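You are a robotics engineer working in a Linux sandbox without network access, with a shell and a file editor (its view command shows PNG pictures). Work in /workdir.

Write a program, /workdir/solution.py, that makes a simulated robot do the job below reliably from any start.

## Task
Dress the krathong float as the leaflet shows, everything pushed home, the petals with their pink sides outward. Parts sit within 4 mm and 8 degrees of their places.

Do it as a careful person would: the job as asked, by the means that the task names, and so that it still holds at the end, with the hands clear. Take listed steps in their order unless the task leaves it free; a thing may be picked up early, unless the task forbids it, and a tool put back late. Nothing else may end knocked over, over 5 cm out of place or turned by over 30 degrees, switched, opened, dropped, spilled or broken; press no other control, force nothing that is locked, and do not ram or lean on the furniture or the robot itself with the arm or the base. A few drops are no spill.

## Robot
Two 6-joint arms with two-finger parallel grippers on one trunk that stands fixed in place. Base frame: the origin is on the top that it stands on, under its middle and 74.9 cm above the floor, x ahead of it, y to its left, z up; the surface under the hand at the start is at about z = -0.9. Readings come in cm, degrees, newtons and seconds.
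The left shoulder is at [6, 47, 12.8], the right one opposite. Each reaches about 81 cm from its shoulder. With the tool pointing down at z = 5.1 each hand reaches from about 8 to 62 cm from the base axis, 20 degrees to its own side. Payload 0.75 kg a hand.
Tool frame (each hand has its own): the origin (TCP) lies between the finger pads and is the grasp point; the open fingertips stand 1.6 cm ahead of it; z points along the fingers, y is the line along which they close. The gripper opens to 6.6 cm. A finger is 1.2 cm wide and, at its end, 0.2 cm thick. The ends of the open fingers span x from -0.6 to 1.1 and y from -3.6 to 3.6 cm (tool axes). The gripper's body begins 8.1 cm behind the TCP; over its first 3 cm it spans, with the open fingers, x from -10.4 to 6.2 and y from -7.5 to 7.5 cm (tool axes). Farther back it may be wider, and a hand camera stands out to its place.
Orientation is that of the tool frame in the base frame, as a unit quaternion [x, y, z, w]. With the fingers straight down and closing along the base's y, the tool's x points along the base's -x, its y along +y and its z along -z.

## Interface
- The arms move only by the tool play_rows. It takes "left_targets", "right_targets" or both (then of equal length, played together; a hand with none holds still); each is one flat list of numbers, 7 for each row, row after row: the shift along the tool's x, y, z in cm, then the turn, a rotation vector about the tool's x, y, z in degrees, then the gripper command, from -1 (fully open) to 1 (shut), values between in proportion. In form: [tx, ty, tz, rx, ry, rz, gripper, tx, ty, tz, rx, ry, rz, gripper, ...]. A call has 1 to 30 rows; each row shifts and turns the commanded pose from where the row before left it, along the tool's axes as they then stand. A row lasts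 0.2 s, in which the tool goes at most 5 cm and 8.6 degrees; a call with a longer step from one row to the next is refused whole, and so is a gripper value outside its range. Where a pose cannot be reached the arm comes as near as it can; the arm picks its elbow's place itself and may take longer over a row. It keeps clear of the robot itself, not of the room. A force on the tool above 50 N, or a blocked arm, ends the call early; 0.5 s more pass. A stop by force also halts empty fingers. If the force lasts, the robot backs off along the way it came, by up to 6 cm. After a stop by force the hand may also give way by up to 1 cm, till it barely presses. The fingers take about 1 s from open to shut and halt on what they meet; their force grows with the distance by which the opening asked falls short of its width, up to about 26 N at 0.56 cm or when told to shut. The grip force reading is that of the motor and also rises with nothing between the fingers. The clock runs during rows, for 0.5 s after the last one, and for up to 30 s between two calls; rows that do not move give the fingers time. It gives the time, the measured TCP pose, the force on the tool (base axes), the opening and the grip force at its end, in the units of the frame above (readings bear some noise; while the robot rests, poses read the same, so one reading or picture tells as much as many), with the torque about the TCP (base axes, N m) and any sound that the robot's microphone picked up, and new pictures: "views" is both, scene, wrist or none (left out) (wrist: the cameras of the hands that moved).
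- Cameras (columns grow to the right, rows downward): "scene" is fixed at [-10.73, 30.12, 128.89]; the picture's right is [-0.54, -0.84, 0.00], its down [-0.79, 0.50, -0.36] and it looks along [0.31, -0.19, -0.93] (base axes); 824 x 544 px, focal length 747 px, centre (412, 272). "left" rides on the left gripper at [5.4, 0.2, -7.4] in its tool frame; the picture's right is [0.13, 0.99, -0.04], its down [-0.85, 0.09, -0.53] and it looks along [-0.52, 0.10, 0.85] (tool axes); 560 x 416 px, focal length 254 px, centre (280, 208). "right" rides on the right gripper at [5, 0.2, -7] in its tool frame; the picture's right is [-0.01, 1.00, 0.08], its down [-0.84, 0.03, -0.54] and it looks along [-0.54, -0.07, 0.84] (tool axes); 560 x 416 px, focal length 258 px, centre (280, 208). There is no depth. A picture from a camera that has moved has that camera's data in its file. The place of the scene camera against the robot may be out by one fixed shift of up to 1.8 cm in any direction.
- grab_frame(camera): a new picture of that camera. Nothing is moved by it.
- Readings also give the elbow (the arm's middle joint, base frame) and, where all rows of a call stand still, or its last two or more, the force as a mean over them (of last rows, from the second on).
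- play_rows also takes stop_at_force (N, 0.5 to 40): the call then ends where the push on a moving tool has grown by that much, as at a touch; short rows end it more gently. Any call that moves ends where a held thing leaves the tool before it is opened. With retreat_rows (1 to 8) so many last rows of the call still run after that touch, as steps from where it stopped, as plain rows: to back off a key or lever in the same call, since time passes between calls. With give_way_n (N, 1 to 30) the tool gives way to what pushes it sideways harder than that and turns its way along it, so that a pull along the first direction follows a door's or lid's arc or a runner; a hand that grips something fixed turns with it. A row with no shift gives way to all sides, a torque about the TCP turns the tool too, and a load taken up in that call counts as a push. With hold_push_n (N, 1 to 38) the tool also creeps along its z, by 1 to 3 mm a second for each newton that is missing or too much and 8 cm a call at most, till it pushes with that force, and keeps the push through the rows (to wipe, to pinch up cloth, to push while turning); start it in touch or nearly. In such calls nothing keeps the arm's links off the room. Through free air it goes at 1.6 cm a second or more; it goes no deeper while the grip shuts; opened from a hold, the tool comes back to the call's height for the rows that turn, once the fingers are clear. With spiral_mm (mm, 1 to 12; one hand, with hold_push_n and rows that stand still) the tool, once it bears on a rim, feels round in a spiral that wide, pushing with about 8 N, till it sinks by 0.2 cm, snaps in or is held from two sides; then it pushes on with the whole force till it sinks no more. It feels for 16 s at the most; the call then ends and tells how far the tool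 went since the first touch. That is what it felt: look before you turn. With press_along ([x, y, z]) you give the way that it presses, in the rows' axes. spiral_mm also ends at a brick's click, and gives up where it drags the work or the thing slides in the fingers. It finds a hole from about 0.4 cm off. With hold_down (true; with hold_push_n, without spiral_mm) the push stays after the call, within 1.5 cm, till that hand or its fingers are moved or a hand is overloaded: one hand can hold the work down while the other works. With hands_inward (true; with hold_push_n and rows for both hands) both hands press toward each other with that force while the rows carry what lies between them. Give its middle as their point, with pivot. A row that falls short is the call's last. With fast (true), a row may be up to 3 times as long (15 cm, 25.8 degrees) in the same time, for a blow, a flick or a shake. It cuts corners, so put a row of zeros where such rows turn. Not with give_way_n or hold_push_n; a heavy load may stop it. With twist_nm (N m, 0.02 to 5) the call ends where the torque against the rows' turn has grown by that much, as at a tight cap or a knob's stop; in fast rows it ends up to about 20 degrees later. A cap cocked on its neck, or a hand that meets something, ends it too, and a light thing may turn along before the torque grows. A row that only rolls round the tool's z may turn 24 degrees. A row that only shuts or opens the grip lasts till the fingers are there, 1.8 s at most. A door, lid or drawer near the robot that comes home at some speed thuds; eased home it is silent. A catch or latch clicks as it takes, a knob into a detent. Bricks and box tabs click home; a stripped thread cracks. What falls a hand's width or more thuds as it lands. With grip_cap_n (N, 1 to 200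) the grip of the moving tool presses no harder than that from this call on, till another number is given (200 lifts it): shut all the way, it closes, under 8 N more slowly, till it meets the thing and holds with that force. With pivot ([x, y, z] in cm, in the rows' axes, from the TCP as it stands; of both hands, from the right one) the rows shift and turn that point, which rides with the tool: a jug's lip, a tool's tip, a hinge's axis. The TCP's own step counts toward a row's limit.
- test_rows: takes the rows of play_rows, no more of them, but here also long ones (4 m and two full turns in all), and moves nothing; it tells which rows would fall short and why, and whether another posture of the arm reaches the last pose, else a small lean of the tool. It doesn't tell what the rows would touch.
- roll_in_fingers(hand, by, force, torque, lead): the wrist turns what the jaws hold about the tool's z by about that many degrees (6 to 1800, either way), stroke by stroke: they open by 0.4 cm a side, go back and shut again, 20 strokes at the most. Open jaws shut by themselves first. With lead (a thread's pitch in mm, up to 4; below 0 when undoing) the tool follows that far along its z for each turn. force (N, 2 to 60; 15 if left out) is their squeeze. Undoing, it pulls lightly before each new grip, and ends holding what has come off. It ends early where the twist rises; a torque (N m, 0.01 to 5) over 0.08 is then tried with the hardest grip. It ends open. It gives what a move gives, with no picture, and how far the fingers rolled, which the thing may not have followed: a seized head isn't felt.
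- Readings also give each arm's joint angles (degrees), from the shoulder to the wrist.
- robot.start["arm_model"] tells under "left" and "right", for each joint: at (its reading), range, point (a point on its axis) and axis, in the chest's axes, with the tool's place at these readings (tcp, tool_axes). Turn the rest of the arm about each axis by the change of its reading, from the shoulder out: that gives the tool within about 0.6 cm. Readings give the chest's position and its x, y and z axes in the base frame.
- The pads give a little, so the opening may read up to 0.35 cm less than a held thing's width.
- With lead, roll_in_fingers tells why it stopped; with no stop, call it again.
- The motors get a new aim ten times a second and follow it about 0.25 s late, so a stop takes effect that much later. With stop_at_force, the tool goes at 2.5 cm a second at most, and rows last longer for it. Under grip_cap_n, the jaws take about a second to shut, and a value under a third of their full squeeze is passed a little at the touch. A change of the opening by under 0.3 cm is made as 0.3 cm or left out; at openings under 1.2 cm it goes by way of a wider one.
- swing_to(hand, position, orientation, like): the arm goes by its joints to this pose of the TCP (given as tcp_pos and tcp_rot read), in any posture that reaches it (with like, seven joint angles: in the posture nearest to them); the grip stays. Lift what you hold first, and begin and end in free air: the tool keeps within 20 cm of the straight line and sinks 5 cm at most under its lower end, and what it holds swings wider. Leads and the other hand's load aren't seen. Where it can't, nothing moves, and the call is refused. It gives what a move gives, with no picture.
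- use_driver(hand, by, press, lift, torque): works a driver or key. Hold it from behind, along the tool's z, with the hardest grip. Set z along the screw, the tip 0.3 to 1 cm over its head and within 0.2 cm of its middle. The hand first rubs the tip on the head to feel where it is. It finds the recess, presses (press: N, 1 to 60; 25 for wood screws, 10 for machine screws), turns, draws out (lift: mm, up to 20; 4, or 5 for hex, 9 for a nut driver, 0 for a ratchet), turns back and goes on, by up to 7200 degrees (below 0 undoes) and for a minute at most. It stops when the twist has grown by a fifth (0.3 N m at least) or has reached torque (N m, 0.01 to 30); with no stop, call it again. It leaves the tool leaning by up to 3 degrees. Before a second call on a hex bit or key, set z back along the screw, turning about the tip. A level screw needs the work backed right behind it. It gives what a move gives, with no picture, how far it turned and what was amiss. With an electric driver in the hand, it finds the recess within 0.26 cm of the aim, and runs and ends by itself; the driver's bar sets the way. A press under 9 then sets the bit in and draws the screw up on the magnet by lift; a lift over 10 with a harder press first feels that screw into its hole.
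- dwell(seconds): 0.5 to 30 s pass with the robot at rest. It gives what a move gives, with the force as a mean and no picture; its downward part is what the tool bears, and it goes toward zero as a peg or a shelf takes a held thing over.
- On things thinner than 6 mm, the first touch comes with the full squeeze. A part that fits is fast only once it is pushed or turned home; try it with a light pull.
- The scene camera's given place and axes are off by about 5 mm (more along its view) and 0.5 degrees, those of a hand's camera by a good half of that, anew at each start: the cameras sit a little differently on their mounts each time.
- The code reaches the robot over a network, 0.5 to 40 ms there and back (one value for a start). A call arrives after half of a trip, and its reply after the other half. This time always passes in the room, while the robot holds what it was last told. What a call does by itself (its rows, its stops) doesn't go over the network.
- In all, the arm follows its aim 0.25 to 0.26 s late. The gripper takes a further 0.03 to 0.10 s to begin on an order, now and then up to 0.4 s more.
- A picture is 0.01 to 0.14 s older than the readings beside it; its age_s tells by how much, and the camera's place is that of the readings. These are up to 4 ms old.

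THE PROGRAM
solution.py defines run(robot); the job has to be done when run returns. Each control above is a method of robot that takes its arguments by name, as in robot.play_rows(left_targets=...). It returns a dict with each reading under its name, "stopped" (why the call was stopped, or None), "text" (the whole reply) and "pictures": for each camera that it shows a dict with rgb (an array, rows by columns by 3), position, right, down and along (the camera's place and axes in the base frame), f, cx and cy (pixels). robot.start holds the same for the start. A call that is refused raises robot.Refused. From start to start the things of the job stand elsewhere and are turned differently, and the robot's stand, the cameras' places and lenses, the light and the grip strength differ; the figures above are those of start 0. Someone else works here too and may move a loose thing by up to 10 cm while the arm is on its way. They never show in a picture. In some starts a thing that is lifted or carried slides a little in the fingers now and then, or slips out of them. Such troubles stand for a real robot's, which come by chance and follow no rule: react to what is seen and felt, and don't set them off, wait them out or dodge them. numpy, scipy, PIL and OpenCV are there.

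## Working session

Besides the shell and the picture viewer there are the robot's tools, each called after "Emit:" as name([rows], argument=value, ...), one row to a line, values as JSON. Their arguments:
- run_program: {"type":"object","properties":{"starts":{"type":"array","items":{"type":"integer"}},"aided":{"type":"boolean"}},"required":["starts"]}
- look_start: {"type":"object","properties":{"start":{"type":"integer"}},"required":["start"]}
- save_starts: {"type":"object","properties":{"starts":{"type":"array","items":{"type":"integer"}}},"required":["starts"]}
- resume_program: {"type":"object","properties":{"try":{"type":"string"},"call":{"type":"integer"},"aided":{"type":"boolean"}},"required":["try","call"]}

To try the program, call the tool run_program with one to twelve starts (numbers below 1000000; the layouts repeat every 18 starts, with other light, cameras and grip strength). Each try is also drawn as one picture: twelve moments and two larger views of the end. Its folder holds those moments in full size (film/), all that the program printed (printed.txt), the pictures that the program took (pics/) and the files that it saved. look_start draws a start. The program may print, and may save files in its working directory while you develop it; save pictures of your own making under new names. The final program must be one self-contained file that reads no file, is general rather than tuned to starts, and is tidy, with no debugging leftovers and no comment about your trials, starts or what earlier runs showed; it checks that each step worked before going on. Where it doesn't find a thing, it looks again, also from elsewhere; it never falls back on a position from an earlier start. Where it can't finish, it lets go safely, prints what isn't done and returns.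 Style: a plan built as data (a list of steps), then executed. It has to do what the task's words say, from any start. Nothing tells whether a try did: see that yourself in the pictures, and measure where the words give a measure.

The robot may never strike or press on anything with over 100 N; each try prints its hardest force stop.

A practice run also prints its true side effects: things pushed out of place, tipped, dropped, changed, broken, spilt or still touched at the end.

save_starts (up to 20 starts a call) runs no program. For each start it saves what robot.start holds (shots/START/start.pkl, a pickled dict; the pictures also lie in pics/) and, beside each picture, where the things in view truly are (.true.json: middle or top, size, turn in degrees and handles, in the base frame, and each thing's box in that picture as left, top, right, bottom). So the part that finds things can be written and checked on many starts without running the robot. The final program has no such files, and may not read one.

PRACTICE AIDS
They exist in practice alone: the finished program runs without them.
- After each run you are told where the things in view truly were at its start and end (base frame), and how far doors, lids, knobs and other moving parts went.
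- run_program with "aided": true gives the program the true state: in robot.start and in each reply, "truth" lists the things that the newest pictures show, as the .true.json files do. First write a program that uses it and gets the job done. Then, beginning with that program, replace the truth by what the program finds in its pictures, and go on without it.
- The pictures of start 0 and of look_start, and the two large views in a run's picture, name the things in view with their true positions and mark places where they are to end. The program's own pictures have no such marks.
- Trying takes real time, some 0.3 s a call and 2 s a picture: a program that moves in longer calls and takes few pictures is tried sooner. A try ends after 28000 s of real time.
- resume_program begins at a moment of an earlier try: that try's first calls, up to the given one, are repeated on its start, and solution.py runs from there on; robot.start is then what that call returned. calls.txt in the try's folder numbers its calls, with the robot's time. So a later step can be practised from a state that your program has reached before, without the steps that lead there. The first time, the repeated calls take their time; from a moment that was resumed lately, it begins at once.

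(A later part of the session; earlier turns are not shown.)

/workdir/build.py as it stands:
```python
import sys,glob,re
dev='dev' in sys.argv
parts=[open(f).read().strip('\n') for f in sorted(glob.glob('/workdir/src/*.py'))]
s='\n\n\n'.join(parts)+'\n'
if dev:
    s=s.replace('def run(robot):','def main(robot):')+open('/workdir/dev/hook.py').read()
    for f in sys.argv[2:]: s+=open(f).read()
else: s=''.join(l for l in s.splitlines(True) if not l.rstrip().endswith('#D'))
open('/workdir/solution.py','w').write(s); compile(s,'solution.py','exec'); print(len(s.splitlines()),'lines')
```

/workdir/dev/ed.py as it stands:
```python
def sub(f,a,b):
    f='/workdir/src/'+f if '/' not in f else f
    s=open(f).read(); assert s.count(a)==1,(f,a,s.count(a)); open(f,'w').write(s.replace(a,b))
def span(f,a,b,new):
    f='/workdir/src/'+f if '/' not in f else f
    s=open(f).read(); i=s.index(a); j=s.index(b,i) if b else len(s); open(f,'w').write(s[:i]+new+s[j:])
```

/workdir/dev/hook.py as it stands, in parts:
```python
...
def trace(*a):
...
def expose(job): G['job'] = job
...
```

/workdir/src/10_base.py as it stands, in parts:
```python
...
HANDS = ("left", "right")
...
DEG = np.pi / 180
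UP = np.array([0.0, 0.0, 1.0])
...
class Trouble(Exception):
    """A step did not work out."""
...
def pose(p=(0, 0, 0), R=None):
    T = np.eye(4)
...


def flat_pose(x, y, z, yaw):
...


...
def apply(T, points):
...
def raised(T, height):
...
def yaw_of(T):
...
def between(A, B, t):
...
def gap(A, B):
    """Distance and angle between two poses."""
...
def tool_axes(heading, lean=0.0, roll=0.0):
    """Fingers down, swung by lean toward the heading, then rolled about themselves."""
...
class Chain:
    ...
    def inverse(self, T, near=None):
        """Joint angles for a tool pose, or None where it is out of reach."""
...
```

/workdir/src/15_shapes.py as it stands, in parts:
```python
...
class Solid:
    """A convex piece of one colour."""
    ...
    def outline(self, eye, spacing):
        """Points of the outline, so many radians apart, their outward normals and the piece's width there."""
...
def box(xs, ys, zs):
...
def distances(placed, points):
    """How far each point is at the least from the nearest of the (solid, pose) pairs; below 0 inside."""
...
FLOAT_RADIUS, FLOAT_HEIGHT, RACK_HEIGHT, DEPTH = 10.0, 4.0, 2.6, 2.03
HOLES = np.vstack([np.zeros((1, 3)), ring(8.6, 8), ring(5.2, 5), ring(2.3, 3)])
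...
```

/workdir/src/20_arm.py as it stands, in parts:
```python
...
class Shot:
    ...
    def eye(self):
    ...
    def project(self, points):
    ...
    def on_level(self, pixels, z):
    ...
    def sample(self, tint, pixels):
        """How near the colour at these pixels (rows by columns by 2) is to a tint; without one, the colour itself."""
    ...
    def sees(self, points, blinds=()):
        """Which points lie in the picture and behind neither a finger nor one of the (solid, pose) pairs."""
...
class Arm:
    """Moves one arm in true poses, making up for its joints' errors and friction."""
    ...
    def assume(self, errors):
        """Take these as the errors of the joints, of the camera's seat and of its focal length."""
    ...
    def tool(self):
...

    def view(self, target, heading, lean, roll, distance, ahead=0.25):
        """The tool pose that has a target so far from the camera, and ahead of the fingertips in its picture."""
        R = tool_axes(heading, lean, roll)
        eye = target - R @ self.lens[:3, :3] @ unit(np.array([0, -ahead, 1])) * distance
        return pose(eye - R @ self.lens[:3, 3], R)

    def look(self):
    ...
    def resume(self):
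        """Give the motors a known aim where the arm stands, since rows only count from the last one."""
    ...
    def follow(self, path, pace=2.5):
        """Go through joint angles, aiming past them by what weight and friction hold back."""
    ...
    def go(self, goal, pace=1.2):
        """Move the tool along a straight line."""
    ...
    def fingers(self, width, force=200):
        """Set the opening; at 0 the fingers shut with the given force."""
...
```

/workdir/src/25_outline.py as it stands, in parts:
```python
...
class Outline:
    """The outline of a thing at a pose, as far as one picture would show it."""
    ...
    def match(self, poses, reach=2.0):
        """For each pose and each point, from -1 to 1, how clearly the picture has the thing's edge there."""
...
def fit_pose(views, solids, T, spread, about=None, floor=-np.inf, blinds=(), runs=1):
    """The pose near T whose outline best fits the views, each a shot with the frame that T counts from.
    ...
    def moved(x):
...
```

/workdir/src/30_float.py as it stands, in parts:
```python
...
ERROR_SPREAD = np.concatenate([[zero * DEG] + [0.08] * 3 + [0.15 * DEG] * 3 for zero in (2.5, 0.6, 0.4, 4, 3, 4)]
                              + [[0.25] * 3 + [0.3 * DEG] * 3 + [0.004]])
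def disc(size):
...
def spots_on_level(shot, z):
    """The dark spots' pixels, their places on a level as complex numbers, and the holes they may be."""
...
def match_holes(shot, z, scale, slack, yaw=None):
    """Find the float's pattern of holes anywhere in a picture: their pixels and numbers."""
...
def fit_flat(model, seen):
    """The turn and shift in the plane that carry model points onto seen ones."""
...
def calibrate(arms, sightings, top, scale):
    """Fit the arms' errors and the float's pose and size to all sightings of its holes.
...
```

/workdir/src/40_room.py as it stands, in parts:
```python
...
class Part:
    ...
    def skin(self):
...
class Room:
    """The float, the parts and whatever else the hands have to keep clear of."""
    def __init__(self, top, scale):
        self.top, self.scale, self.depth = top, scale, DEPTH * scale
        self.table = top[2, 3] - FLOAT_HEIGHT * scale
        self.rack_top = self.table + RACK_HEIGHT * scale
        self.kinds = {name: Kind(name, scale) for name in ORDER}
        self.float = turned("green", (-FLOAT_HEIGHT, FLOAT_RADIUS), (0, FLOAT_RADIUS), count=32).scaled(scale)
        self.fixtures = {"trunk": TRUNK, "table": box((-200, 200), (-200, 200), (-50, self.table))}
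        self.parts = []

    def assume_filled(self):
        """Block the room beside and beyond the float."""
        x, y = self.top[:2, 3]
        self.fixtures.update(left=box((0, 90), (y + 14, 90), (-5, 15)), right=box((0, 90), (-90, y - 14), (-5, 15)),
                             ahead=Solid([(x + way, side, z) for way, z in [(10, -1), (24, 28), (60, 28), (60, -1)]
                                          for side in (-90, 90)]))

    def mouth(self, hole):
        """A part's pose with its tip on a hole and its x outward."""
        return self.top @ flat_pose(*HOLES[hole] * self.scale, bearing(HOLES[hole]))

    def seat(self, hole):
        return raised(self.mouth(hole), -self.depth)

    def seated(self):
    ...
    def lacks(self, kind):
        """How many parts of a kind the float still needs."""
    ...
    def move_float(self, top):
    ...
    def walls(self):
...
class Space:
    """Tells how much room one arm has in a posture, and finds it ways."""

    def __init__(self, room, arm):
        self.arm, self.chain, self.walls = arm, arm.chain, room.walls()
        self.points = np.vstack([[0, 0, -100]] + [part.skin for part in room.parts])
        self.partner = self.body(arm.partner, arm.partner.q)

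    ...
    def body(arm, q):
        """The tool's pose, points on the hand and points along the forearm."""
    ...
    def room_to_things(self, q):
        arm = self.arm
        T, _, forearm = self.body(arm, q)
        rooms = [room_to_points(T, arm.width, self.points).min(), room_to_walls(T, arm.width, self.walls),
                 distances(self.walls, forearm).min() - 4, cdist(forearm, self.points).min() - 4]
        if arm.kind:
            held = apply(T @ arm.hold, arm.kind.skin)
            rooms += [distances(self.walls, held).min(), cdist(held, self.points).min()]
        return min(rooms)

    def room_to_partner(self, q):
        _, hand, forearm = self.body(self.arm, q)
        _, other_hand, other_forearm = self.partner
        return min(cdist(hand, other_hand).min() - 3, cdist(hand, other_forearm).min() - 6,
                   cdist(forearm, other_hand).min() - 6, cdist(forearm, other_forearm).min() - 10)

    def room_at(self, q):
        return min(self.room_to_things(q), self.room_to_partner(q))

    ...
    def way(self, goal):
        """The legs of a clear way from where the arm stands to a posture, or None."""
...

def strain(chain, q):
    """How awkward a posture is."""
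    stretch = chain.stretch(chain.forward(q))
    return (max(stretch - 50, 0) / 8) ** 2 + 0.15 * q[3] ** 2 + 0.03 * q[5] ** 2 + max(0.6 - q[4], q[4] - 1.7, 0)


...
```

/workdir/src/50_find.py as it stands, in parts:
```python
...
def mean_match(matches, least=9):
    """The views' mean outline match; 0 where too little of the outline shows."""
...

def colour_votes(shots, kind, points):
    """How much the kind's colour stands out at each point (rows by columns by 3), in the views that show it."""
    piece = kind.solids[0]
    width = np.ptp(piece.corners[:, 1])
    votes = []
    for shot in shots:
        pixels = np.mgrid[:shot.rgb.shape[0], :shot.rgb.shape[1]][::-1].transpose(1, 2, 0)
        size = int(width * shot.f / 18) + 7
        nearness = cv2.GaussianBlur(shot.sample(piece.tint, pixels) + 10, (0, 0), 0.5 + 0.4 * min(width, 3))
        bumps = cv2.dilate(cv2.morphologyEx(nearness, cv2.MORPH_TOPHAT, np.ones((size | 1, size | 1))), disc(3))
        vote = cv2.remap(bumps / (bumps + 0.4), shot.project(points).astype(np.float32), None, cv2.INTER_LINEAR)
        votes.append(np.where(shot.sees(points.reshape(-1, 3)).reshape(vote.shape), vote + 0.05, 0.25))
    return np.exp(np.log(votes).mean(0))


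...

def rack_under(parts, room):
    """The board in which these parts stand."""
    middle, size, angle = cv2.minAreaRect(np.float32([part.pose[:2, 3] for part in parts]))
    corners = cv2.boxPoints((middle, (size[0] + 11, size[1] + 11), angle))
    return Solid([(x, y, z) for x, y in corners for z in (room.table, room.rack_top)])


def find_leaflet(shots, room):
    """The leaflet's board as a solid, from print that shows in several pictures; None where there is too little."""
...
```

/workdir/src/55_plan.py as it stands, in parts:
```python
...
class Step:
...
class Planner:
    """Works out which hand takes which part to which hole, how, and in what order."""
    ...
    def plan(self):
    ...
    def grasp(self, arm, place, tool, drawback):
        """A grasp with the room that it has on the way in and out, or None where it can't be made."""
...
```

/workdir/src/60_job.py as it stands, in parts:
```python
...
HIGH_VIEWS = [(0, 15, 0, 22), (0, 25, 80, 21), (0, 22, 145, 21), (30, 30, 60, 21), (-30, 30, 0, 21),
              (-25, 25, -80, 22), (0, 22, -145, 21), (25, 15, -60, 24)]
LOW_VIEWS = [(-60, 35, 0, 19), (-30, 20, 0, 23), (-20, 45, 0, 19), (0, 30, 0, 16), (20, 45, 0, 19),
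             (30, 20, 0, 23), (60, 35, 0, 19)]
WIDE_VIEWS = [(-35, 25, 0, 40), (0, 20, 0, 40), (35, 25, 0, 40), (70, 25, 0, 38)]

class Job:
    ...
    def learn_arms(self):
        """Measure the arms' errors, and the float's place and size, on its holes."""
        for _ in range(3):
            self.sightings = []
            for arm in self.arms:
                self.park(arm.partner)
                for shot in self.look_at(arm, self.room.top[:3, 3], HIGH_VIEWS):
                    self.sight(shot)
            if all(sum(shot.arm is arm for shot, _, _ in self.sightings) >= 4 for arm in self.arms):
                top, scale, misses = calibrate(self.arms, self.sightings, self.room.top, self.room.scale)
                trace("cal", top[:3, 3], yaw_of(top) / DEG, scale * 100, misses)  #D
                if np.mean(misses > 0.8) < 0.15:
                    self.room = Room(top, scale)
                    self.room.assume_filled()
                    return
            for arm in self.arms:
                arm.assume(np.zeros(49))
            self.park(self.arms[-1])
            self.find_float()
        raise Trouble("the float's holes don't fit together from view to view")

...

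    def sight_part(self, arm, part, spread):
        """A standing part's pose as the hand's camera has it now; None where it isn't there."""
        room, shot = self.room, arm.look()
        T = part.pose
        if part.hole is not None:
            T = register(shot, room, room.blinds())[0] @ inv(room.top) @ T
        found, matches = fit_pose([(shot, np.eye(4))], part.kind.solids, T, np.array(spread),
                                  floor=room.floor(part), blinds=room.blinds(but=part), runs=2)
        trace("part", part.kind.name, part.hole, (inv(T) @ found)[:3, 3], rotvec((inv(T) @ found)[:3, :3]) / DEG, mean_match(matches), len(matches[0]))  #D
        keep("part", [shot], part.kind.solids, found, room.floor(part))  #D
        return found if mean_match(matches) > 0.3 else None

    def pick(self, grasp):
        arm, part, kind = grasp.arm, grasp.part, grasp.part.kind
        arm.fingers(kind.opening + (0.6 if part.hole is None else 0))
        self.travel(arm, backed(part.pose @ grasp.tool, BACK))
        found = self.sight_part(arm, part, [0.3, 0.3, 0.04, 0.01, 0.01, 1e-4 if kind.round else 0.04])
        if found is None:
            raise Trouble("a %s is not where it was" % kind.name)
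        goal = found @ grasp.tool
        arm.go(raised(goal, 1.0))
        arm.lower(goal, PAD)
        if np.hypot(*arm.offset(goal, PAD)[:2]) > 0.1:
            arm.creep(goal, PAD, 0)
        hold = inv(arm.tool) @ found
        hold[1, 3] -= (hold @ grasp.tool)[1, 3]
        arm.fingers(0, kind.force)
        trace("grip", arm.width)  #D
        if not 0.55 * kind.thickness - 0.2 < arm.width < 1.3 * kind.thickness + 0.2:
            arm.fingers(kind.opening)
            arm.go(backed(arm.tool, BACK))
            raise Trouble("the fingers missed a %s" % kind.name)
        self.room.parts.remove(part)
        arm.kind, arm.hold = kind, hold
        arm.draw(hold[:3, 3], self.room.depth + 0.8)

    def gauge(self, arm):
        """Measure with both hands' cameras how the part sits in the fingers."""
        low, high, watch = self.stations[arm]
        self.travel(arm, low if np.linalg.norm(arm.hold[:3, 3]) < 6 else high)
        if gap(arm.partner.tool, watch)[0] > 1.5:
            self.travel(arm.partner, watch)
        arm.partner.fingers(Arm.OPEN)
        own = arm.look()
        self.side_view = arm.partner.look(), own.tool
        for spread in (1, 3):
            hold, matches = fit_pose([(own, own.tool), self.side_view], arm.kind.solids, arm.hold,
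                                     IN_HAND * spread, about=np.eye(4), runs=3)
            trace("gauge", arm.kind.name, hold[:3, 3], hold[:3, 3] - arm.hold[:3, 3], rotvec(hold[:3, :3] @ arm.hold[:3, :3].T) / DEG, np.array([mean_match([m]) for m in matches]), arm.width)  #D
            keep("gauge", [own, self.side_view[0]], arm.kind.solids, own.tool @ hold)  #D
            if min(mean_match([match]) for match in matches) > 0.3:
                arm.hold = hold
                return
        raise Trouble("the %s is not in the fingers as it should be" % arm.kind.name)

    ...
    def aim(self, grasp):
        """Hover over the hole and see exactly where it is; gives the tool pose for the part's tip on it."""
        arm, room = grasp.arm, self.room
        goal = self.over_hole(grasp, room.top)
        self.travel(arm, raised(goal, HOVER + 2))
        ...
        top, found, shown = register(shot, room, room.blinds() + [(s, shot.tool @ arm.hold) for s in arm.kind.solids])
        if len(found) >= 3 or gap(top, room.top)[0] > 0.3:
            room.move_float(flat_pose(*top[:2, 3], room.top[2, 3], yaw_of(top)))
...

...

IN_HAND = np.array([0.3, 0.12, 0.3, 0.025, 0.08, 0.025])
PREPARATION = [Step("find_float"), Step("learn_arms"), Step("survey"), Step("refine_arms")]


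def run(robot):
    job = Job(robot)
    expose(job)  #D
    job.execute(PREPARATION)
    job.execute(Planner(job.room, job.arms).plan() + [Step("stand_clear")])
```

```bash
cd /workdir && python - <<'E'
exec(open('/workdir/dev/ed.py').read())
span('50_find.py','def colour_votes','def rack_under','''def colour_bumps(shot, piece):
    """For each pixel, from 0 to 1, how much a patch of this piece's colour and width stands out there."""
    width = np.ptp(piece.corners[:, 1])
    pixels = np.mgrid[:shot.rgb.shape[0], :shot.rgb.shape[1]][::-1].transpose(1, 2, 0)
    size = int(width * shot.f / 18 + 7) | 1
    nearness = cv2.GaussianBlur(shot.sample(piece.tint, pixels) + 10, (0, 0), 0.5 + 0.4 * min(width, 3))
    bumps = cv2.dilate(cv2.morphologyEx(nearness, cv2.MORPH_TOPHAT, np.ones((size, size))), disc(3))
    return bumps / (bumps + 0.4)


def colour_votes(shots, kind, places):
    """How much the kind's colour stands out above each place of a grid, in the views that show it."""
    sums, counts = np.zeros((2, len(kind.core), *places.shape[:2]))
    for shot in shots:
        bumps = colour_bumps(shot, kind.solids[0])
        for i, height in enumerate(kind.core):
            points = places + UP * height
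            vote = cv2.remap(bumps, shot.project(points).astype(np.float32), None, cv2.INTER_LINEAR)
            seen = shot.sees(points.reshape(-1, 3)).reshape(vote.shape)
            sums[i] += seen * np.log(vote + 0.05)
            counts[i] += seen
    return np.mean(np.exp((sums - 0.3) / (counts + 0.2)) * (counts > 1), axis=0)


def standing_parts(shots, room, kind, centre, wanted, span=30):
    """So many parts of a kind that stand in a rack near a place, as far as they are to be seen."""
    steps = np.arange(-span, span, 0.25)
    places = np.stack(np.meshgrid(centre[0] + steps, centre[1] + steps, room.rack_top - room.depth), -1)[:, :, 0]
    votes = cv2.GaussianBlur(colour_votes(shots, kind, places), (0, 0), 0.3 + 0.6 * np.ptp(kind.skin[:, 1]))
    others = [(room.fixtures["ahead"], np.eye(4)), (room.float, room.top)]
    votes[distances(others, places.reshape(-1, 3) + UP).reshape(votes.shape) < 0.5] = 0
    views = [(shot, np.eye(4)) for shot in shots]
    spread = np.array([0.5, 0.5, 0.1, 0.005, 0.005, 1e-4 if kind.round else 0.25])
    found = []
    for _ in range(3 * wanted + 5):
        vote, place = votes.max(), places[np.unravel_index(votes.argmax(), votes.shape)]
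        if vote < 0.4:
            break
        votes[np.linalg.norm(places - place, axis=-1) < 2.5] = 0
        fits = [fit_pose(views, kind.solids, flat_pose(*place, yaw * DEG), spread, floor=room.rack_top - 0.1,
                         blinds=others) for yaw in range(0, 1 if kind.round else 360, 45)]
        T, matches = max(fits, key=lambda fit: mean_match(fit[1]))
        trace("stand", kind.name, T[:3, 3], yaw_of(T) / DEG, vote, mean_match(matches), [len(m) for m in matches])  #D
        if mean_match(matches) > 0.36 and sum(len(match) > 8 for match in matches) > 1:
            found.append((vote * mean_match(matches), T))
            votes[np.linalg.norm(places - T[:3, 3], axis=-1) < 4.5] = 0
    parts = []
    for _, T in sorted(found, key=lambda find: -find[0]):
        if all(gap(T, part.pose)[0] > 3.5 for part in parts):
            parts.append(Part(kind, T))
    return parts[:wanted]


def locate_float(shots, room):
    """The float's pose after it may have been moved: its place by its outline, its turn by its empty holes."""
    steps = np.arange(-14, 14, 0.35)
    poses = np.array([pose((x, y, 0)) @ room.top for x in steps for y in steps])
    outlines = [Outline(shot, [room.float], room.top, spacing=6) for shot in shots]
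    top = poses[np.argmax(sum(outline.match(poses, 4.0).sum(1) for outline in outlines if outline.count))]
    top, matches = fit_pose([(shot, np.eye(4)) for shot in shots], [room.float], top,
                            np.array([0.7, 0.7, 1e-4, 1e-6, 1e-6, 1e-6]), runs=2)
    if mean_match(matches) < 0.25:
        raise Trouble("the float is not to be seen")
    turns, empty = np.arange(-180, 180) * DEG, np.setdiff1d(range(len(HOLES)), list(room.seated()))
    holes = top[:3, 3] @ [1, 1j, 0] + np.exp(1j * (yaw_of(top) + turns[:, None])) * (HOLES[empty] @ [1, 1j, 0]) * room.scale
    scores = -0.5 * np.abs(turns)
    for shot in shots:
        _, places, may_be = spots_on_level(shot, top[2, 3])
        scores += (np.exp(-np.abs(holes[:, None] - places[:, None]) ** 2 / 0.15) * may_be[:, empty]).sum((1, 2))
    trace("locate", top[:3, 3], turns[scores.argmax()] / DEG, scores.max(), mean_match(matches))  #D
    return top @ flat_pose(0, 0, 0, turns[scores.argmax()])


''')
span('60_job.py','WIDE_VIEWS','    def sight_part','''WIDE_VIEWS = [(-35, 22, 0, 42), (0, 18, 0, 42), (35, 22, 0, 42), (70, 22, 0, 40)]
FLOAT_VIEWS = [(-25, 12, 0, 36), (25, 25, 0, 36)]
IN_HAND = np.array([0.3, 0.12, 0.3, 0.025, 0.08, 0.025])  # how far a part may sit off, along and round the tool's axes


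class Job:
    """Carries out steps, each of which checks its own result."""

    def __init__(self, robot):
        self.arms = [Arm(robot, hand) for hand in HANDS]
        for arm, partner in zip(self.arms, self.arms[::-1]):
            arm.partner = partner
        self.homes = {arm: arm.tool for arm in self.arms}
        self.room, self.leaflet, self.stations = None, None, {}
        self.sightings = []  # of the holes, since the float last moved
        self.learnt = self.refined = False
        self.side_view = None  # the other hand's picture of the held part, with the holding tool's pose then

    def execute(self, plan):
        for step in plan:
            trace("STEP", step.action)  #D
            getattr(self, step.action)(*step.args)

    def preparation(self):
        """The steps that find out how things stand, at the start or after a trouble."""
        return [Step(action) for action in (
            "wake", *(["follow_float"] if self.learnt else ["find_float", "learn_arms"]),
            "survey", "choose_stations", *([] if self.refined else ["refine_arms"]))]

    # ------------------------------------------------------------ getting about

    def wake(self):
        for arm in self.arms:
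            arm.resume()

    def travel(self, arm, goal, elbow_room=5.0):
        """Take the tool to a pose by a clear way, sending the other hand off where it is near."""
        q = arm.chain.inverse(goal)
        if q is None:
            raise Trouble("the %s hand can't reach its goal" % arm.hand)
        if Space(self.room, arm).room_to_partner(q) < elbow_room or not self.move(arm, q):
            self.park(arm.partner)
            if not self.move(arm, q):
                raise Trouble("the %s hand has no clear way" % arm.hand)

    def move(self, arm, q):
        legs = Space(self.room, arm).way(q)
        for leg in legs or []:
            arm.follow(leg)
        return legs is not None

    def park(self, arm):
        rest = pose((20, 27 * arm.side, 28), tool_axes(-50 * DEG * arm.side, 18 * DEG))
        if not self.move(arm, arm.chain.inverse(rest)):
            raise Trouble("the %s hand has no clear way" % arm.hand)

    def roomy(self, arm, T, need=2.0):
        q = arm.chain.inverse(T)
        return q is not None and Space(self.room, arm).room_to_things(q) > need

    def look_at(self, arm, target, views):
        """Pictures of a target from these views, or from the nearest ones that the arm can take."""
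        for turn, lean, roll, distance in views:
            heading = arm.chain.heading(target) + arm.side * turn * DEG
            for factor, more in itertools.product((1, 1.15, 0.85, 1.3), (0, 10, -10, 20)):
                T = arm.view(target, heading, (lean + more) * DEG, roll * DEG, distance * factor)
                if self.roomy(arm, T):
                    self.travel(arm, T)
                    yield arm.look()
                    break
            else:  #D
                trace("no view", arm.hand, turn, lean, roll, distance)  #D

    # ------------------------------------------------------------ getting to know the room

    def find_float(self):
        """Find the float roughly, and take the room round it as filled till it has been seen."""
        level = FLOAT_HEIGHT - 0.6
        for turn, shift in [(0, 0), (25, -5), (-25, -5), (50, -10), (0, -12)]:
            for arm, home in self.homes.items():
                view = pose((shift, 0, 0)) @ home @ flat_pose(0, 0, 0, arm.side * turn * DEG)
                if self.room:
                    self.travel(arm, view)
                elif shift:
                    arm.go(view)
                shot = arm.look()
                pixels, holes = match_holes(shot, level, 0.96, 1.0)
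                trace("find", arm.hand, holes)  #D
                if len(holes) >= 9:
                    x, y, yaw = fit_flat(HOLES[holes] * 0.96, shot.on_level(pixels, level))
                    self.room = Room(flat_pose(x, y, level, yaw), 0.96)
                    return
        raise Trouble("the float is not to be seen")

    def sight(self, shot):
        """Keep where a picture shows the holes; once the arms are known, that also tells if the float has moved."""
        room = self.room
        pixels, holes = match_holes(shot, room.top[2, 3], room.scale, 0.8)
        trace("sight", shot.arm.hand, len(holes))  #D
        if len(holes) >= 8:
            self.sightings.append((shot, pixels, holes))
            off = shot.on_level(pixels, room.top[2, 3]) - apply(room.top, HOLES[holes] * room.scale)
            if self.learnt and np.median(np.linalg.norm(off, axis=1)) > 2:
                self.sightings = []
                raise Trouble("the float has been moved")

    def fit_arms(self):
        """Fit the arms' errors to the sightings; gives the float's pose and size."""
        before = [arm.errors for arm in self.arms]
        if all(sum(shot.arm is arm for shot, _, _ in self.sightings) >= 4 for arm in self.arms):
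            top, scale, misses = calibrate(self.arms, self.sightings, self.room.top, self.room.scale)
            trace("cal", top[:3, 3], yaw_of(top) / DEG, scale * 100, misses.max(), len(misses), [round(np.abs(a.errors / ERROR_SPREAD).max(), 1) for a in self.arms])  #D
            if np.sum(misses > 0.7) < 2 and all(np.abs(arm.errors / ERROR_SPREAD).max() < 7 for arm in self.arms):
                return top, scale
        for arm, errors in zip(self.arms, before):
            arm.assume(errors)
        self.sightings = []
        raise Trouble("the float's holes don't fit together from view to view")

    def learn_arms(self):
        """Measure the arms' errors, and the float's place and size, on its holes."""
        for arm in self.arms:
            self.park(arm.partner)
            for shot in self.look_at(arm, self.room.top[:3, 3], HIGH_VIEWS):
                self.sight(shot)
        self.room, self.learnt = Room(*self.fit_arms()), True

    def refine_arms(self):
        """Measure the arms again in postures like those that they will work in."""
        views = LOW_VIEWS if self.sightings else LOW_VIEWS + HIGH_VIEWS
        for arm in self.arms:
            for T in (self.stations[arm.partner][2], self.stations[arm][1], self.stations[arm][0]):
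                self.travel(arm, T)
                self.sight(arm.look())
            for shot in self.look_at(arm, self.room.top[:3, 3], views):
                self.sight(shot)
            self.park(arm)
        self.room.correct(*self.fit_arms())
        self.refined = True

    def follow_float(self):
        arm = min(self.arms, key=lambda arm: (arm.kind is not None, gap(arm.tool, self.room.top)[0]))
        self.park(arm.partner)
        arm.fingers(Arm.OPEN)
        top = locate_float(list(self.look_at(arm, self.room.top[:3, 3], FLOAT_VIEWS)), self.room)
        if gap(top, self.room.top)[0] > 1.5:
            self.sightings, self.stations = [], {}
        self.room.move_float(top)

    def survey(self):
        """Find the leaflet, the racks and the parts that stand in them."""
        room = self.room
        for turn, shift in [(0, (0, 0)), (-15, (-6, 3)), (15, (6, -3))]:
            racks = {}
            for arm in self.arms:
                centre = np.array([self.homes[arm][0, 3] + shift[0], (27 + shift[1]) * arm.side, room.top[2, 3]])
                shots = list(self.look_at(arm, centre, [(a + turn, *rest) for a, *rest in WIDE_VIEWS]))
                self.leaflet = self.leaflet or find_leaflet(shots + [shot for shot, _, _ in self.sightings], room)
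                room.fixtures["ahead"] = self.leaflet or room.fixtures["ahead"]
                known, racks[arm] = [part.kind for rack in racks.values() for part in rack], []
                for kind in room.kinds.values():
                    wanted = room.lacks(kind) - (known + [holder.kind for holder in self.arms]).count(kind)
                    racks[arm] += standing_parts(shots, room, kind, centre, wanted) if wanted > 0 else []
            parts = sum(racks.values(), list(room.seated().values()))
            if len(parts) + sum(arm.kind is not None for arm in self.arms) >= len(HOLES):
                room.parts = parts
                room.fixtures.update({arm.hand: rack_under(rack, room) for arm, rack in racks.items() if rack})
                return
        raise Trouble("not all parts are to be seen")

    def choose_stations(self):
        self.stations = self.stations or {arm: self.station(arm) for arm in self.arms}

    def station(self, holder):
        """A free spot near the float: the poses in which one hand shows short and long parts and the other looks."""
        watcher, choices = holder.partner, []
        spaces = {arm: Space(self.room, arm, loaded=False) for arm in self.arms}
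        for away, aside, lift in itertools.product((15, 13, 17, 9, 5), (0, 3, -3, 6, -6), (0, 3, 10)):
            spot = np.array([self.room.top[0, 3] - away, self.room.top[1, 3] + aside, self.room.table + 4 + lift])
            axes = tool_axes(holder.chain.heading(spot) + holder.side * 30 * DEG, 30 * DEG)
            poses = [pose(spot + UP * 5, axes), pose(spot + UP * 12, axes),
                     watcher.view(spot + UP * 3.5, watcher.chain.heading(spot) + watcher.side * 10 * DEG, 40 * DEG, 0, 24)]
            postures = [(arm, arm.chain.inverse(T)) for arm, T in zip((holder, holder, watcher), poses)]
            if all(q is not None for _, q in postures) and (away > 12 or lift > 9):
                room = min(distances(self.room.walls(), spot[None])[0], cdist([spot + UP * 4], spaces[holder].points).min() - 3,
                           *(spaces[arm].room_to_things(q) for arm, q in postures))
                choices.append((min(room, 3) - 0.03 * (abs(away - 15) + abs(aside) + 2 * lift), poses))
        if not choices:
            raise Trouble("there is no spot where the hands can meet")
        trace("station", holder.hand, max(c[0] for c in choices), max(choices, key=lambda c: c[0])[1][0][:3, 3])  #D
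        return max(choices, key=lambda choice: choice[0])[1]

    # ------------------------------------------------------------ handling parts

''')
sub('60_job.py','''        self.travel(arm, low if np.linalg.norm(arm.hold[:3, 3]) < 6 else high)
        if gap(arm.partner.tool, watch)[0] > 1.5:
            self.travel(arm.partner, watch)
''','''        self.travel(arm, between(low, high, np.clip((np.linalg.norm(arm.hold[:3, 3]) - 6) / 6, 0, 1)), 0)
        if gap(arm.partner.tool, watch)[0] > 1.5 and not self.move(arm.partner, arm.partner.chain.inverse(watch)):
            raise Trouble("the %s hand has no clear way" % arm.partner.hand)
''')
sub('60_job.py','[0.3, 0.3, 0.04, 0.01','[0.45, 0.45, 0.05, 0.01')
sub('60_job.py','''        if len(found) >= 3 or''','''        if len(found) < 0.3 * len(shown) and grasp.part.hole not in found:
            raise Trouble("the float is not where it was")
        if len(found) >= 3 or''')
span('60_job.py','IN_HAND = np.array([0.3, 0.12, 0.3, 0.025, 0.08, 0.025])\n',None,'''def run(robot):
    job = Job(robot)
    expose(job)  #D
    for _ in range(4):
        try:
            job.execute(job.preparation())
            job.execute(Planner(job.room, job.arms).plan() + [Step("follow_float"), Step("stand_clear")])
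            return
        except (Trouble, robot.Refused) as trouble:
            trace("TROUBLE", trouble)  #D
            reason = trouble
    print("Not done: %s." % reason)
''')
span('40_room.py','        self.parts = []\n','    def mouth','''        self.parts = []
        x, y = top[:2, 3]  # beside and beyond the float, the room counts as filled till it has been seen
        self.fixtures.update(left=box((0, 90), (y + 14, 90), (-5, 15)), right=box((0, 90), (-90, y - 14), (-5, 15)),
                             ahead=Solid([(x + way, y + side, z) for way, z in [(10, -1), (24, 28), (40, 28), (40, -1)]
                                          for side in (-15, 15)]))

    def correct(self, top, scale):
        """Take a better measure of the float, and shift what was measured along with it."""
        shift = pose(top[:3, 3] - self.top[:3, 3])
        for part in self.parts:
            part.pose = shift @ part.pose
        self.top, self.scale = top, scale
        self.table, self.rack_top = self.table + shift[2, 3], self.rack_top + shift[2, 3]

''')
sub('40_room.py','''    def __init__(self, room, arm):
        self.arm, self.chain, self.walls = arm, arm.chain, room.walls()
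''','''    def __init__(self, room, arm, loaded=True):
        self.arm, self.chain, self.walls, self.loaded = arm, arm.chain, room.walls(), loaded and arm.kind
''')
sub('40_room.py','        if arm.kind:\n','        if self.loaded:\n')
sub('20_arm.py','distance, ahead=0.25):','distance):')
sub('20_arm.py','[0, -ahead, 1]','[0, -0.25, 1]')
E
cat > dev/events.py <<'E'
def shift(s,d):
    s.room.move_float(pose(d)@s.room.top@flat_pose(0,0,0,.1)); s.event=None; trace('EVENT moved')
def early(s,a):
    if gap(a.tool,s.room.top)[0]<9 and s.t>150: shift(s,(-3,6,0))
def first(s,a):
    if s.t>50: shift(s,(-3,6,0))
def late(s,a):
    if len(s.room.seated())==3 and a.part and a.part.hole is None and a.tool[1,3]>-12: shift(s,(-2,5,0))
E
python build.py dev; (python dev/fake.py 2,3,4 > /tmp/a & (python dev/fake.py 5 early; python dev/fake.py 6 first; python dev/fake.py 8 late) > /tmp/b; wait; cat /tmp/a /tmp/b); grep -a "TROUB\|HIT\|locate\|EVENT" runs/F_start{2,3,4,5,6,8}_/trace.txt | head -30
```

```text
1580 lines
2 seated 17 hits 0 miss 0 noview 0 trouble 0 908 1316 END 66.33 66.38
Not done: not all parts are to be seen.
3 seated 5 hits 0 miss 0 noview 0 trouble 4 527 1204 END 174.18 239.64
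4 seated 17 hits 1 miss 0 noview 0 trouble 1 949 1418 END 77.86 317.26
5 seated 17 hits 0 miss 0 noview 0 trouble 1 940 1459 END 82.92 82.79
Not done: the float has been moved.
6 seated 0 hits 0 miss 0 noview 0 trouble 4 234 601 END 76.59 76.57
Not done: not all parts are to be seen.
8 seated 3 hits 0 miss 0 noview 0 trouble 4 460 1116 END 145.78 145.46
runs/F_start2_/trace.txt:906 1313 locate [34.32 -2.27  3.37] 0.0 0.0 0.5
runs/F_start3_/trace.txt:312 526 TROUBLE the right hand has no clear way
runs/F_start3_/trace.txt:321 543 locate [38.59 -2.88  2.81] 0.0 16.35 0.65
runs/F_start3_/trace.txt:385 755 TROUBLE not all parts are to be seen
runs/F_start3_/trace.txt:392 768 locate [38.59 -2.86  2.81] 0.0 16.74 0.65
runs/F_start3_/trace.txt:456 980 TROUBLE not all parts are to be seen
runs/F_start3_/trace.txt:463 992 locate [38.59 -2.86  2.81] 0.0 16.94 0.65
runs/F_start3_/trace.txt:527 1204 TROUBLE not all parts are to be seen
runs/F_start4_/trace.txt:323 549 TROUBLE the right hand has no clear way
runs/F_start4_/trace.txt:332 567 locate [38.85 -3.02  3.18] 0.0 17.48 0.7
runs/F_start4_/trace.txt:419 712 HIT left marigold 9 -0.06
runs/F_start4_/trace.txt:947 1414 locate [38.83 -3.02  3.18] 0.0 0.0 0.52
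runs/F_start5_/trace.txt:74 180 EVENT moved
runs/F_start5_/trace.txt:76 185 TROUBLE the float has been moved
runs/F_start5_/trace.txt:83 198 locate [31.78  1.34  3.41] 6.0 32.34 0.71
runs/F_start5_/trace.txt:938 1456 locate [31.81  1.31  3.45] 0.0 0.0 0.54
runs/F_start6_/trace.txt:22 44 EVENT moved
runs/F_start6_/trace.txt:63 157 TROUBLE the float has been moved
runs/F_start6_/trace.txt:71 174 locate [37.41  4.8   3.92] 6.0 29.67 0.63
runs/F_start6_/trace.txt:133 336 TROUBLE the float has been moved
runs/F_start6_/trace.txt:141 351 locate [40.58 -0.79  3.92] -6.0 28.18 0.64
runs/F_start6_/trace.txt:164 422 TROUBLE the float has been moved
runs/F_start6_/trace.txt:172 439 locate [37.4   4.81  3.92] 6.0 29.83 0.63
runs/F_start6_/trace.txt:234 601 TROUBLE the float has been moved
runs/F_start8_/trace.txt:235 411 EVENT moved
runs/F_start8_/trace.txt:243 425 TROUBLE the float is not where it was
runs/F_start8_/trace.txt:252 446 locate [36.79  2.78  3.61] 6.0 23.17 0.67
runs/F_start8_/trace.txt:316 657 TROUBLE not all parts are to be seen
runs/F_start8_/trace.txt:324 676 locate [36.79  2.78  3.61] 0.0 23.2 0.68
runs/F_start8_/trace.txt:388 887 TROUBLE not all parts are to be seen
```

```bash
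cd /workdir && python - <<'E'
exec(open('/workdir/dev/ed.py').read())
sub('60_job.py','''        self.sightings = []  # of the holes, since the float last moved
        self.learnt = self.refined = False
''','''        self.sightings, self.calibrated = [], False
''')
span('60_job.py','        return [Step(action) for action in (','    # ------------------------------------------------------------ getting about','''        if self.calibrated:
            return [Step("wake"), Step("follow_float"), Step("survey"), Step("choose_stations")]
        return [Step("wake"), Step("find_float"), Step("learn_arms"), Step("survey"), Step("choose_stations"),
                Step("refine_arms")]

''')
span('60_job.py','    def sight(self','    def follow_float','''    def sight(self, shot, within=np.inf):
        """Keep where a picture shows the holes, which must lie within so much of where they are expected."""
        room = self.room
        pixels, holes = match_holes(shot, room.top[2, 3], room.scale, 0.8)
        trace("sight", shot.arm.hand, len(holes))  #D
        if len(holes) >= 8:
            self.sightings.append((shot, pixels, holes))
            off = shot.on_level(pixels, room.top[2, 3]) - apply(room.top, HOLES[holes] * room.scale)
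            if np.median(np.linalg.norm(off, axis=1)) > within:
                raise Trouble("the float has been moved")

    def fit_arms(self):
        """Fit the arms' errors to the sightings; gives the float's pose and size."""
        before = [arm.errors for arm in self.arms]
        if all(sum(shot.arm is arm for shot, _, _ in self.sightings) >= 4 for arm in self.arms):
            top, scale, misses = calibrate(self.arms, self.sightings, self.room.top, self.room.scale)
            trace("cal", top[:3, 3], yaw_of(top) / DEG, scale * 100, misses.max(), len(misses), [round(np.abs(a.errors / ERROR_SPREAD).max(), 1) for a in self.arms])  #D
            if np.sum(misses > 0.7) < 2 and all(np.abs(arm.errors / ERROR_SPREAD).max() < 7 for arm in self.arms):
                return top, scale
        for arm, errors in zip(self.arms, before):
            arm.assume(errors)
        raise Trouble("the float's holes don't fit together from view to view")

    def learn_arms(self):
        """Measure the arms' errors, and the float's place and size, on its holes."""
        self.sightings, self.leaflet, self.stations = [], None, {}
        first, second = self.arms
        for arm, views in [(first, HIGH_VIEWS[:5]), (second, HIGH_VIEWS), (first, HIGH_VIEWS[5:])]:
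            self.park(arm.partner)
            for shot in self.look_at(arm, self.room.top[:3, 3], views):
                self.sight(shot)
        self.room = Room(*self.fit_arms())

    def refine_arms(self):
        """Measure the arms again in postures like those that they will work in."""
        for arm in self.arms:
            for T in (self.stations[arm.partner][2], self.stations[arm][1], self.stations[arm][0]):
                self.travel(arm, T)
                self.sight(arm.look(), 2.0)
            for shot in self.look_at(arm, self.room.top[:3, 3], LOW_VIEWS):
                self.sight(shot, 2.0)
            self.park(arm)
        self.room.correct(*self.fit_arms())
        self.calibrated = True

''')
sub('60_job.py','            self.sightings, self.stations = [], {}\n','            self.stations = {}\n')
span('60_job.py','    def station(self','    # ------------------------------------------------------------ handling','''    def station(self, holder):
        """A free spot near the float: the poses in which one hand shows short and long parts and the other looks."""
        room, watcher, choices = self.room, holder.partner, []
        showing, watching = Space(room, holder, loaded=False), Space(room, watcher, loaded=False)
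        for away, aside, lift in itertools.product((15, 13, 17, 9, 5), (0, 3, -3, 6, -6), (0, 3, 10)):
            spot = np.array([room.top[0, 3] - away, room.top[1, 3] + aside, room.table + 4 + lift])
            low = pose(spot + UP * 5, tool_axes(holder.chain.heading(spot) + holder.side * 25 * DEG, 32 * DEG))
            shown = [holder.chain.inverse(T) for T in (low, raised(low, 7))]
            if any(q is None for q in shown) or (away < 12 and lift < 10):
                continue
            free = min(distances(room.walls(), spot[None])[0], cdist([spot + UP * 4], showing.points).min() - 3,
                       *map(showing.room_to_things, shown))
            for turn, lean, distance in [(10, 40, 24), (0, 42, 24), (0, 46, 26), (-10, 46, 28)]:
                heading = watcher.chain.heading(spot) + watcher.side * turn * DEG
                watch = watcher.view(spot + UP * 3.5, heading, lean * DEG, 0, distance)
                q = watcher.chain.inverse(watch)
                if q is not None:
                    apart = min(room_between(Space.body(watcher, q), Space.body(holder, p)) for p in shown)
                    drawback = abs(away - 15) + abs(aside) + 2 * lift + distance - turn / 5
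                    choices.append((min(3, free, apart, watching.room_to_things(q)) - 0.03 * drawback,
                                    (low, raised(low, 7), watch)))
        if not choices:
            raise Trouble("there is no spot where the hands can meet")
        trace("station", holder.hand, max(c[0] for c in choices), max(choices, key=lambda c: c[0])[1][0][:3, 3])  #D
        return max(choices, key=lambda choice: choice[0])[1]

''')
span('40_room.py','    def room_to_partner','    def room_at','''    def room_to_partner(self, q):
        return room_between(self.body(self.arm, q), self.partner)

''')
sub('40_room.py','def strain(','''def room_between(body, other):
    (_, hand, forearm), (_, other_hand, other_forearm) = body, other
    return min(cdist(hand, other_hand).min() - 3, cdist(hand, other_forearm).min() - 6,
               cdist(forearm, other_hand).min() - 6, cdist(forearm, other_forearm).min() - 10)


def strain(''')
E
for n in 3 8; do awk -v a=$([ $n = 3 ] && echo 321 || echo 252) '$1>a && $1<a+24' runs/F_start${n}_/trace.txt | grep "stand " | cut -c1-100; done
```

```text
332 576 stand petal [32.5  27.28 -0.02] -27.14 0.78 0.18 [34, 33, 31, 26]
332 576 stand petal [28.79 32.13 -0.5 ] -1.17 0.69 0.43 [38, 41, 38, 28]
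332 576 stand petal [32.55 27.24 -0.25] -29.57 0.68 0.16 [32, 30, 32, 27]
332 576 stand petal [27.7   2.35 -0.38] -22.99 0.66 0.17 [0, 0, 41, 35]
332 576 stand petal [28.77 21.73 -0.48] 3.25 0.66 0.49 [0, 14, 32, 45]
332 576 stand petal [31.9   6.61 -0.52] 108.88 0.64 0.22 [2, 0, 46, 52]
332 576 stand petal [32.37 27.12 -0.05] -26.35 0.63 0.18 [33, 30, 30, 28]
332 576 stand petal [21.11 32.05 -0.45] -178.84 0.61 0.62 [41, 58, 55, 53]
332 576 stand petal [35.86 32.65 -0.3 ] -1.73 0.6 0.55 [31, 23, 8, 0]
332 576 stand petal [31.4   6.98 -0.47] 134.44 0.6 0.18 [0, 0, 50, 57]
332 576 stand petal [21.2  21.59 -0.45] -179.19 0.6 0.59 [17, 52, 56, 57]
332 576 stand petal [33.46  6.54 -0.46] 56.08 0.55 0.23 [8, 0, 48, 39]
332 576 stand petal [27.69  1.88 -0.53] -21.5 0.54 0.19 [0, 0, 41, 32]
332 576 stand petal [30.68  4.5  -0.52] -46.01 0.53 0.19 [0, 0, 42, 52]
332 576 stand petal [34.09 25.55 -0.68] 4.72 0.49 0.17 [10, 21, 16, 18]
332 576 stand petal [34.15 19.88 -0.44] 91.31 0.49 0.22 [36, 0, 11, 26]
332 576 stand petal [27.16 -1.86 -0.47] -176.92 0.44 0.31 [0, 0, 42, 0]
332 576 stand petal [35.09  6.65 -0.53] -164.01 0.43 0.21 [24, 0, 35, 47]
342 606 stand petal [29.4  -9.6  -0.34] 45.83 0.68 0.25 [36, 18, 43, 48]
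342 606 stand petal [ 31.88 -12.28  -0.53] 56.34 0.65 0.25 [39, 23, 42, 45]
342 606 stand petal [ 30.69 -11.79  -0.34] -138.19 0.64 0.2 [42, 30, 49, 51]
342 606 stand petal [28.93 -8.25 -0.46] 32.42 0.63 0.25 [34, 18, 42, 50]
342 606 stand petal [ 36.03 -12.94  -0.56] 79.91 0.61 0.21 [31, 31, 26, 30]
342 606 stand petal [ 36.29 -13.11  -0.5 ] 90.96 0.59 0.2 [38, 36, 29, 48]
342 606 stand petal [ 29.16 -10.72  -0.58] -160.84 0.58 0.22 [37, 22, 37, 42]
342 606 stand petal [ 36.08 -13.16  -0.53] 87.93 0.55 0.21 [38, 37, 31, 41]
342 606 stand petal [ 29.2  -10.44  -0.82] -160.13 0.55 0.22 [36, 18, 38, 41]
342 606 stand petal [ 31.15 -11.78  -0.45] 47.67 0.55 0.26 [35, 21, 42, 47]
342 606 stand petal [ 41.59 -13.01  -0.38] 134.71 0.55 0.2 [33, 39, 11, 49]
342 606 stand candle [ 42.95 -29.94  -0.44] 0.0 0.7 0.58 [28, 27, 26, 28]
342 606 stand incense [ 51.25 -37.12  -0.46] -0.0 0.68 0.71 [58, 10, 50, 50]
342 606 stand incense [ 50.27 -29.12  -0.44] -0.0 0.67 0.73 [26, 52, 51, 53]
342 606 stand incense [ 49.73 -21.48  -0.39] -0.0 0.67 0.74 [54, 51, 51, 0]
262 479 stand marigold [31.4 29.7  0.3] 0.0 0.8 0.13 [27, 27, 26, 27]
262 479 stand marigold [39.1  26.04  0.25] 0.0 0.8 0.12 [24, 23, 23, 25]
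262 479 stand marigold [35.37 25.69  0.34] -0.0 0.8 0.13 [25, 25, 24, 26]
262 479 stand marigold [32.85 24.61  0.1 ] 0.0 0.8 0.1 [25, 25, 25, 27]
262 479 stand marigold [39.14 30.24  0.01] -0.0 0.8 0.15 [26, 24, 23, 24]
262 479 stand marigold [28.18 26.54  0.48] 0.0 0.8 0.08 [26, 27, 28, 29]
262 479 stand marigold [33.24 21.04  0.48] -0.0 0.8 0.16 [23, 24, 25, 28]
262 479 stand marigold [27.03 23.68  0.35] -0.0 0.8 0.12 [25, 26, 28, 30]
262 479 stand petal [35.09 21.86  0.54] -166.44 0.71 0.65 [52, 50, 54, 61]
262 479 stand petal [39.59 33.4   0.46] -165.93 0.69 0.66 [60, 50, 54, 55]
262 479 stand petal [41.97 23.51  0.44] -165.57 0.68 0.66 [53, 48, 50, 57]
262 479 stand petal [32.65 31.7   0.48] -165.88 0.67 0.67 [62, 52, 56, 59]
262 479 stand petal [28.32 20.14  0.42] -165.92 0.65 0.58 [40, 57, 54, 62]
262 479 stand petal [25.81 30.03  0.45] -166.1 0.64 0.61 [47, 59, 59, 58]
262 479 stand petal [28.27 10.25  0.41] 144.13 0.63 0.21 [46, 0, 57, 59]
262 479 stand petal [18.91 28.31  0.46] -165.98 0.6 0.63 [45, 60, 58, 59]
262 479 stand petal [34.5  15.41  0.46] 78.37 0.59 0.21 [52, 49, 17, 42]
262 479 stand petal [28.57 10.41  0.34] 137.52 0.59 0.2 [40, 0, 47, 46]
262 479 stand petal [21.36 18.43  0.51] -165.89 0.58 0.59 [0, 58, 55, 63]
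262 479 stand petal [32.67 15.17  0.45] -74.77 0.56 0.23 [44, 44, 23, 48]
262 479 stand petal [27.48  9.79  0.15] 165.31 0.55 0.22 [38, 0, 45, 46]
262 479 stand petal [34.74 15.48  0.51] 77.88 0.48 0.21 [52, 49, 19, 41]
262 479 stand petal [35.43 21.99  0.46] 13.68 0.47 0.42 [42, 43, 48, 54]
262 479 stand petal [24.1   5.05  0.29] -130.06 0.46 0.2 [21, 1, 33, 0]
262 479 stand petal [23.85  5.44  0.45] -124.34 0.45 0.15 [23, 3, 42, 0]
262 479 stand petal [33.47 15.39  0.46] -76.33 0.44 0.21 [44, 44, 23, 48]
262 479 stand petal [27.54  0.34  0.52] 33.03 0.44 0.24 [33, 0, 39, 1]
262 479 stand petal [37.05 14.63  0.37] 72.51 0.43 0.2 [48, 48, 9, 38]
262 479 stand petal [33.91 15.5   0.5 ] -74.4 0.42 0.22 [44, 44, 22, 48]
262 479 stand petal [39.26 11.37  0.39] -5.43 0.41 0.22 [30, 32, 0, 38]
272 510 stand marigold [ 32.31 -26.3    0.65] -0.0 0.64 0.13 [24, 24, 24, 26]
272 510 stand marigold [ 54.44 -26.41   0.23] -0.0 0.58 0.21 [20, 0, 17, 0]
272 510 stand marigold [ 47.24 -14.12   0.5 ] -0.0 0.53 0.2 [0, 19, 0, 14]
272 510 stand marigold [40.21 -6.74  0.3 ] 0.0 0.48 0.15 [17, 5, 0, 19]
272 510 stand marigold [ 54.14 -27.89   0.28] 0.0 0.47 0.24 [20, 0, 17, 2]
272 510 stand marigold [ 56.41 -37.     0.37] 0.0 0.46 0.18 [23, 0, 0, 18]
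272 510 stand marigold [ 54.36 -36.41   0.57] -0.0 0.43 0.18 [22, 0, 0, 18]
272 510 stand marigold [ 23.35 -23.46   0.37] 0.0 0.43 0.09 [19, 26, 28, 30]
272 510 stand incense [ 54.88 -35.33   0.5 ] -0.0 0.66 0.72 [58, 0, 0, 52]
272 510 stand incense [ 51.29 -19.99   0.51] 0.0 0.63 0.66 [0, 52, 52, 0]
```

```bash
cd /workdir && python - <<'E'
exec(open('/workdir/dev/ed.py').read())
span('60_job.py','        if self.calibrated:\n','    # ------------------------------------------------------------ getting about','''        if not self.calibrated:
            actions = ["wake", "find_float", "learn_arms", "survey", "choose_stations", "refine_arms"]
        elif any(arm.kind for arm in self.arms):
            actions = ["wake", "follow_float", "choose_stations"]
        else:
            actions = ["wake", "follow_float", "survey", "choose_stations"]
        return [Step(action) for action in actions]

''')
span('60_job.py','    def survey','    def choose_stations','''    def survey(self):
        """Find the leaflet, the racks and the parts that stand in them."""
        room, shots = self.room, {arm: [] for arm in self.arms}
        for turn, shift in [(0, (0, 0)), (-15, (-6, 3)), (15, (8, -3))]:
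            racks = {}
            for arm, own in shots.items():
                centre = np.array([self.homes[arm][0, 3] + shift[0], (27 + shift[1]) * arm.side, room.top[2, 3]])
                own += self.look_at(arm, centre, [(first + turn, *rest) for first, *rest in WIDE_VIEWS])
                self.leaflet = self.leaflet or find_leaflet(own + [shot for shot, _, _ in self.sightings], room)
                room.fixtures["ahead"] = self.leaflet or room.fixtures["ahead"]
                known, racks[arm] = [part.kind for rack in racks.values() for part in rack], []
                for kind in room.kinds.values():
                    wanted = room.lacks(kind) - known.count(kind)
                    racks[arm] += standing_parts(own, room, kind, centre, wanted) if wanted else []
            parts = sum(racks.values(), list(room.seated().values()))
            if len(parts) == len(HOLES):
                room.parts = parts
                room.fixtures.update({arm.hand: rack_under(rack, room) for arm, rack in racks.items() if rack})
                return
        raise Trouble("not all parts are to be seen")

''')
sub('60_job.py','''        for turn, lean, roll, distance in views:
''','''        arm.fingers(Arm.OPEN)
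        self.park(arm.partner)
        for turn, lean, roll, distance in views:
''')
sub('60_job.py','''        self.park(arm.partner)
        arm.fingers(Arm.OPEN)
        top =''','''        top =''')
sub('60_job.py','''            self.park(arm.partner)
            for shot in self.look_at''','''            for shot in self.look_at''')
sub('60_job.py','''        if not self.move(arm, arm.chain.inverse(rest)):''','''        if gap(arm.tool, rest)[0] > 2 and not self.move(arm, arm.chain.inverse(rest)):''')
sub('60_job.py','for _ in range(4):\n        try','for _ in range(3):\n        try')
E
python build.py dev; (python dev/fake.py 3 > /tmp/a & (python dev/fake.py 6 first) > /tmp/b; wait; cat /tmp/a /tmp/b); (nohup sh -c "python dev/fake.py 8 late; python dev/fake.py 4,7,9,10,11,12,13,14,15,16,17" > /tmp/fake.out 2>&1 &)
```

```text
1591 lines
3 seated 17 hits 0 miss 0 noview 0 trouble 0 908 1312 END 57.67 57.78
6 seated 17 hits 0 miss 0 noview 0 trouble 1 950 1409 END 64.83 64.81
```

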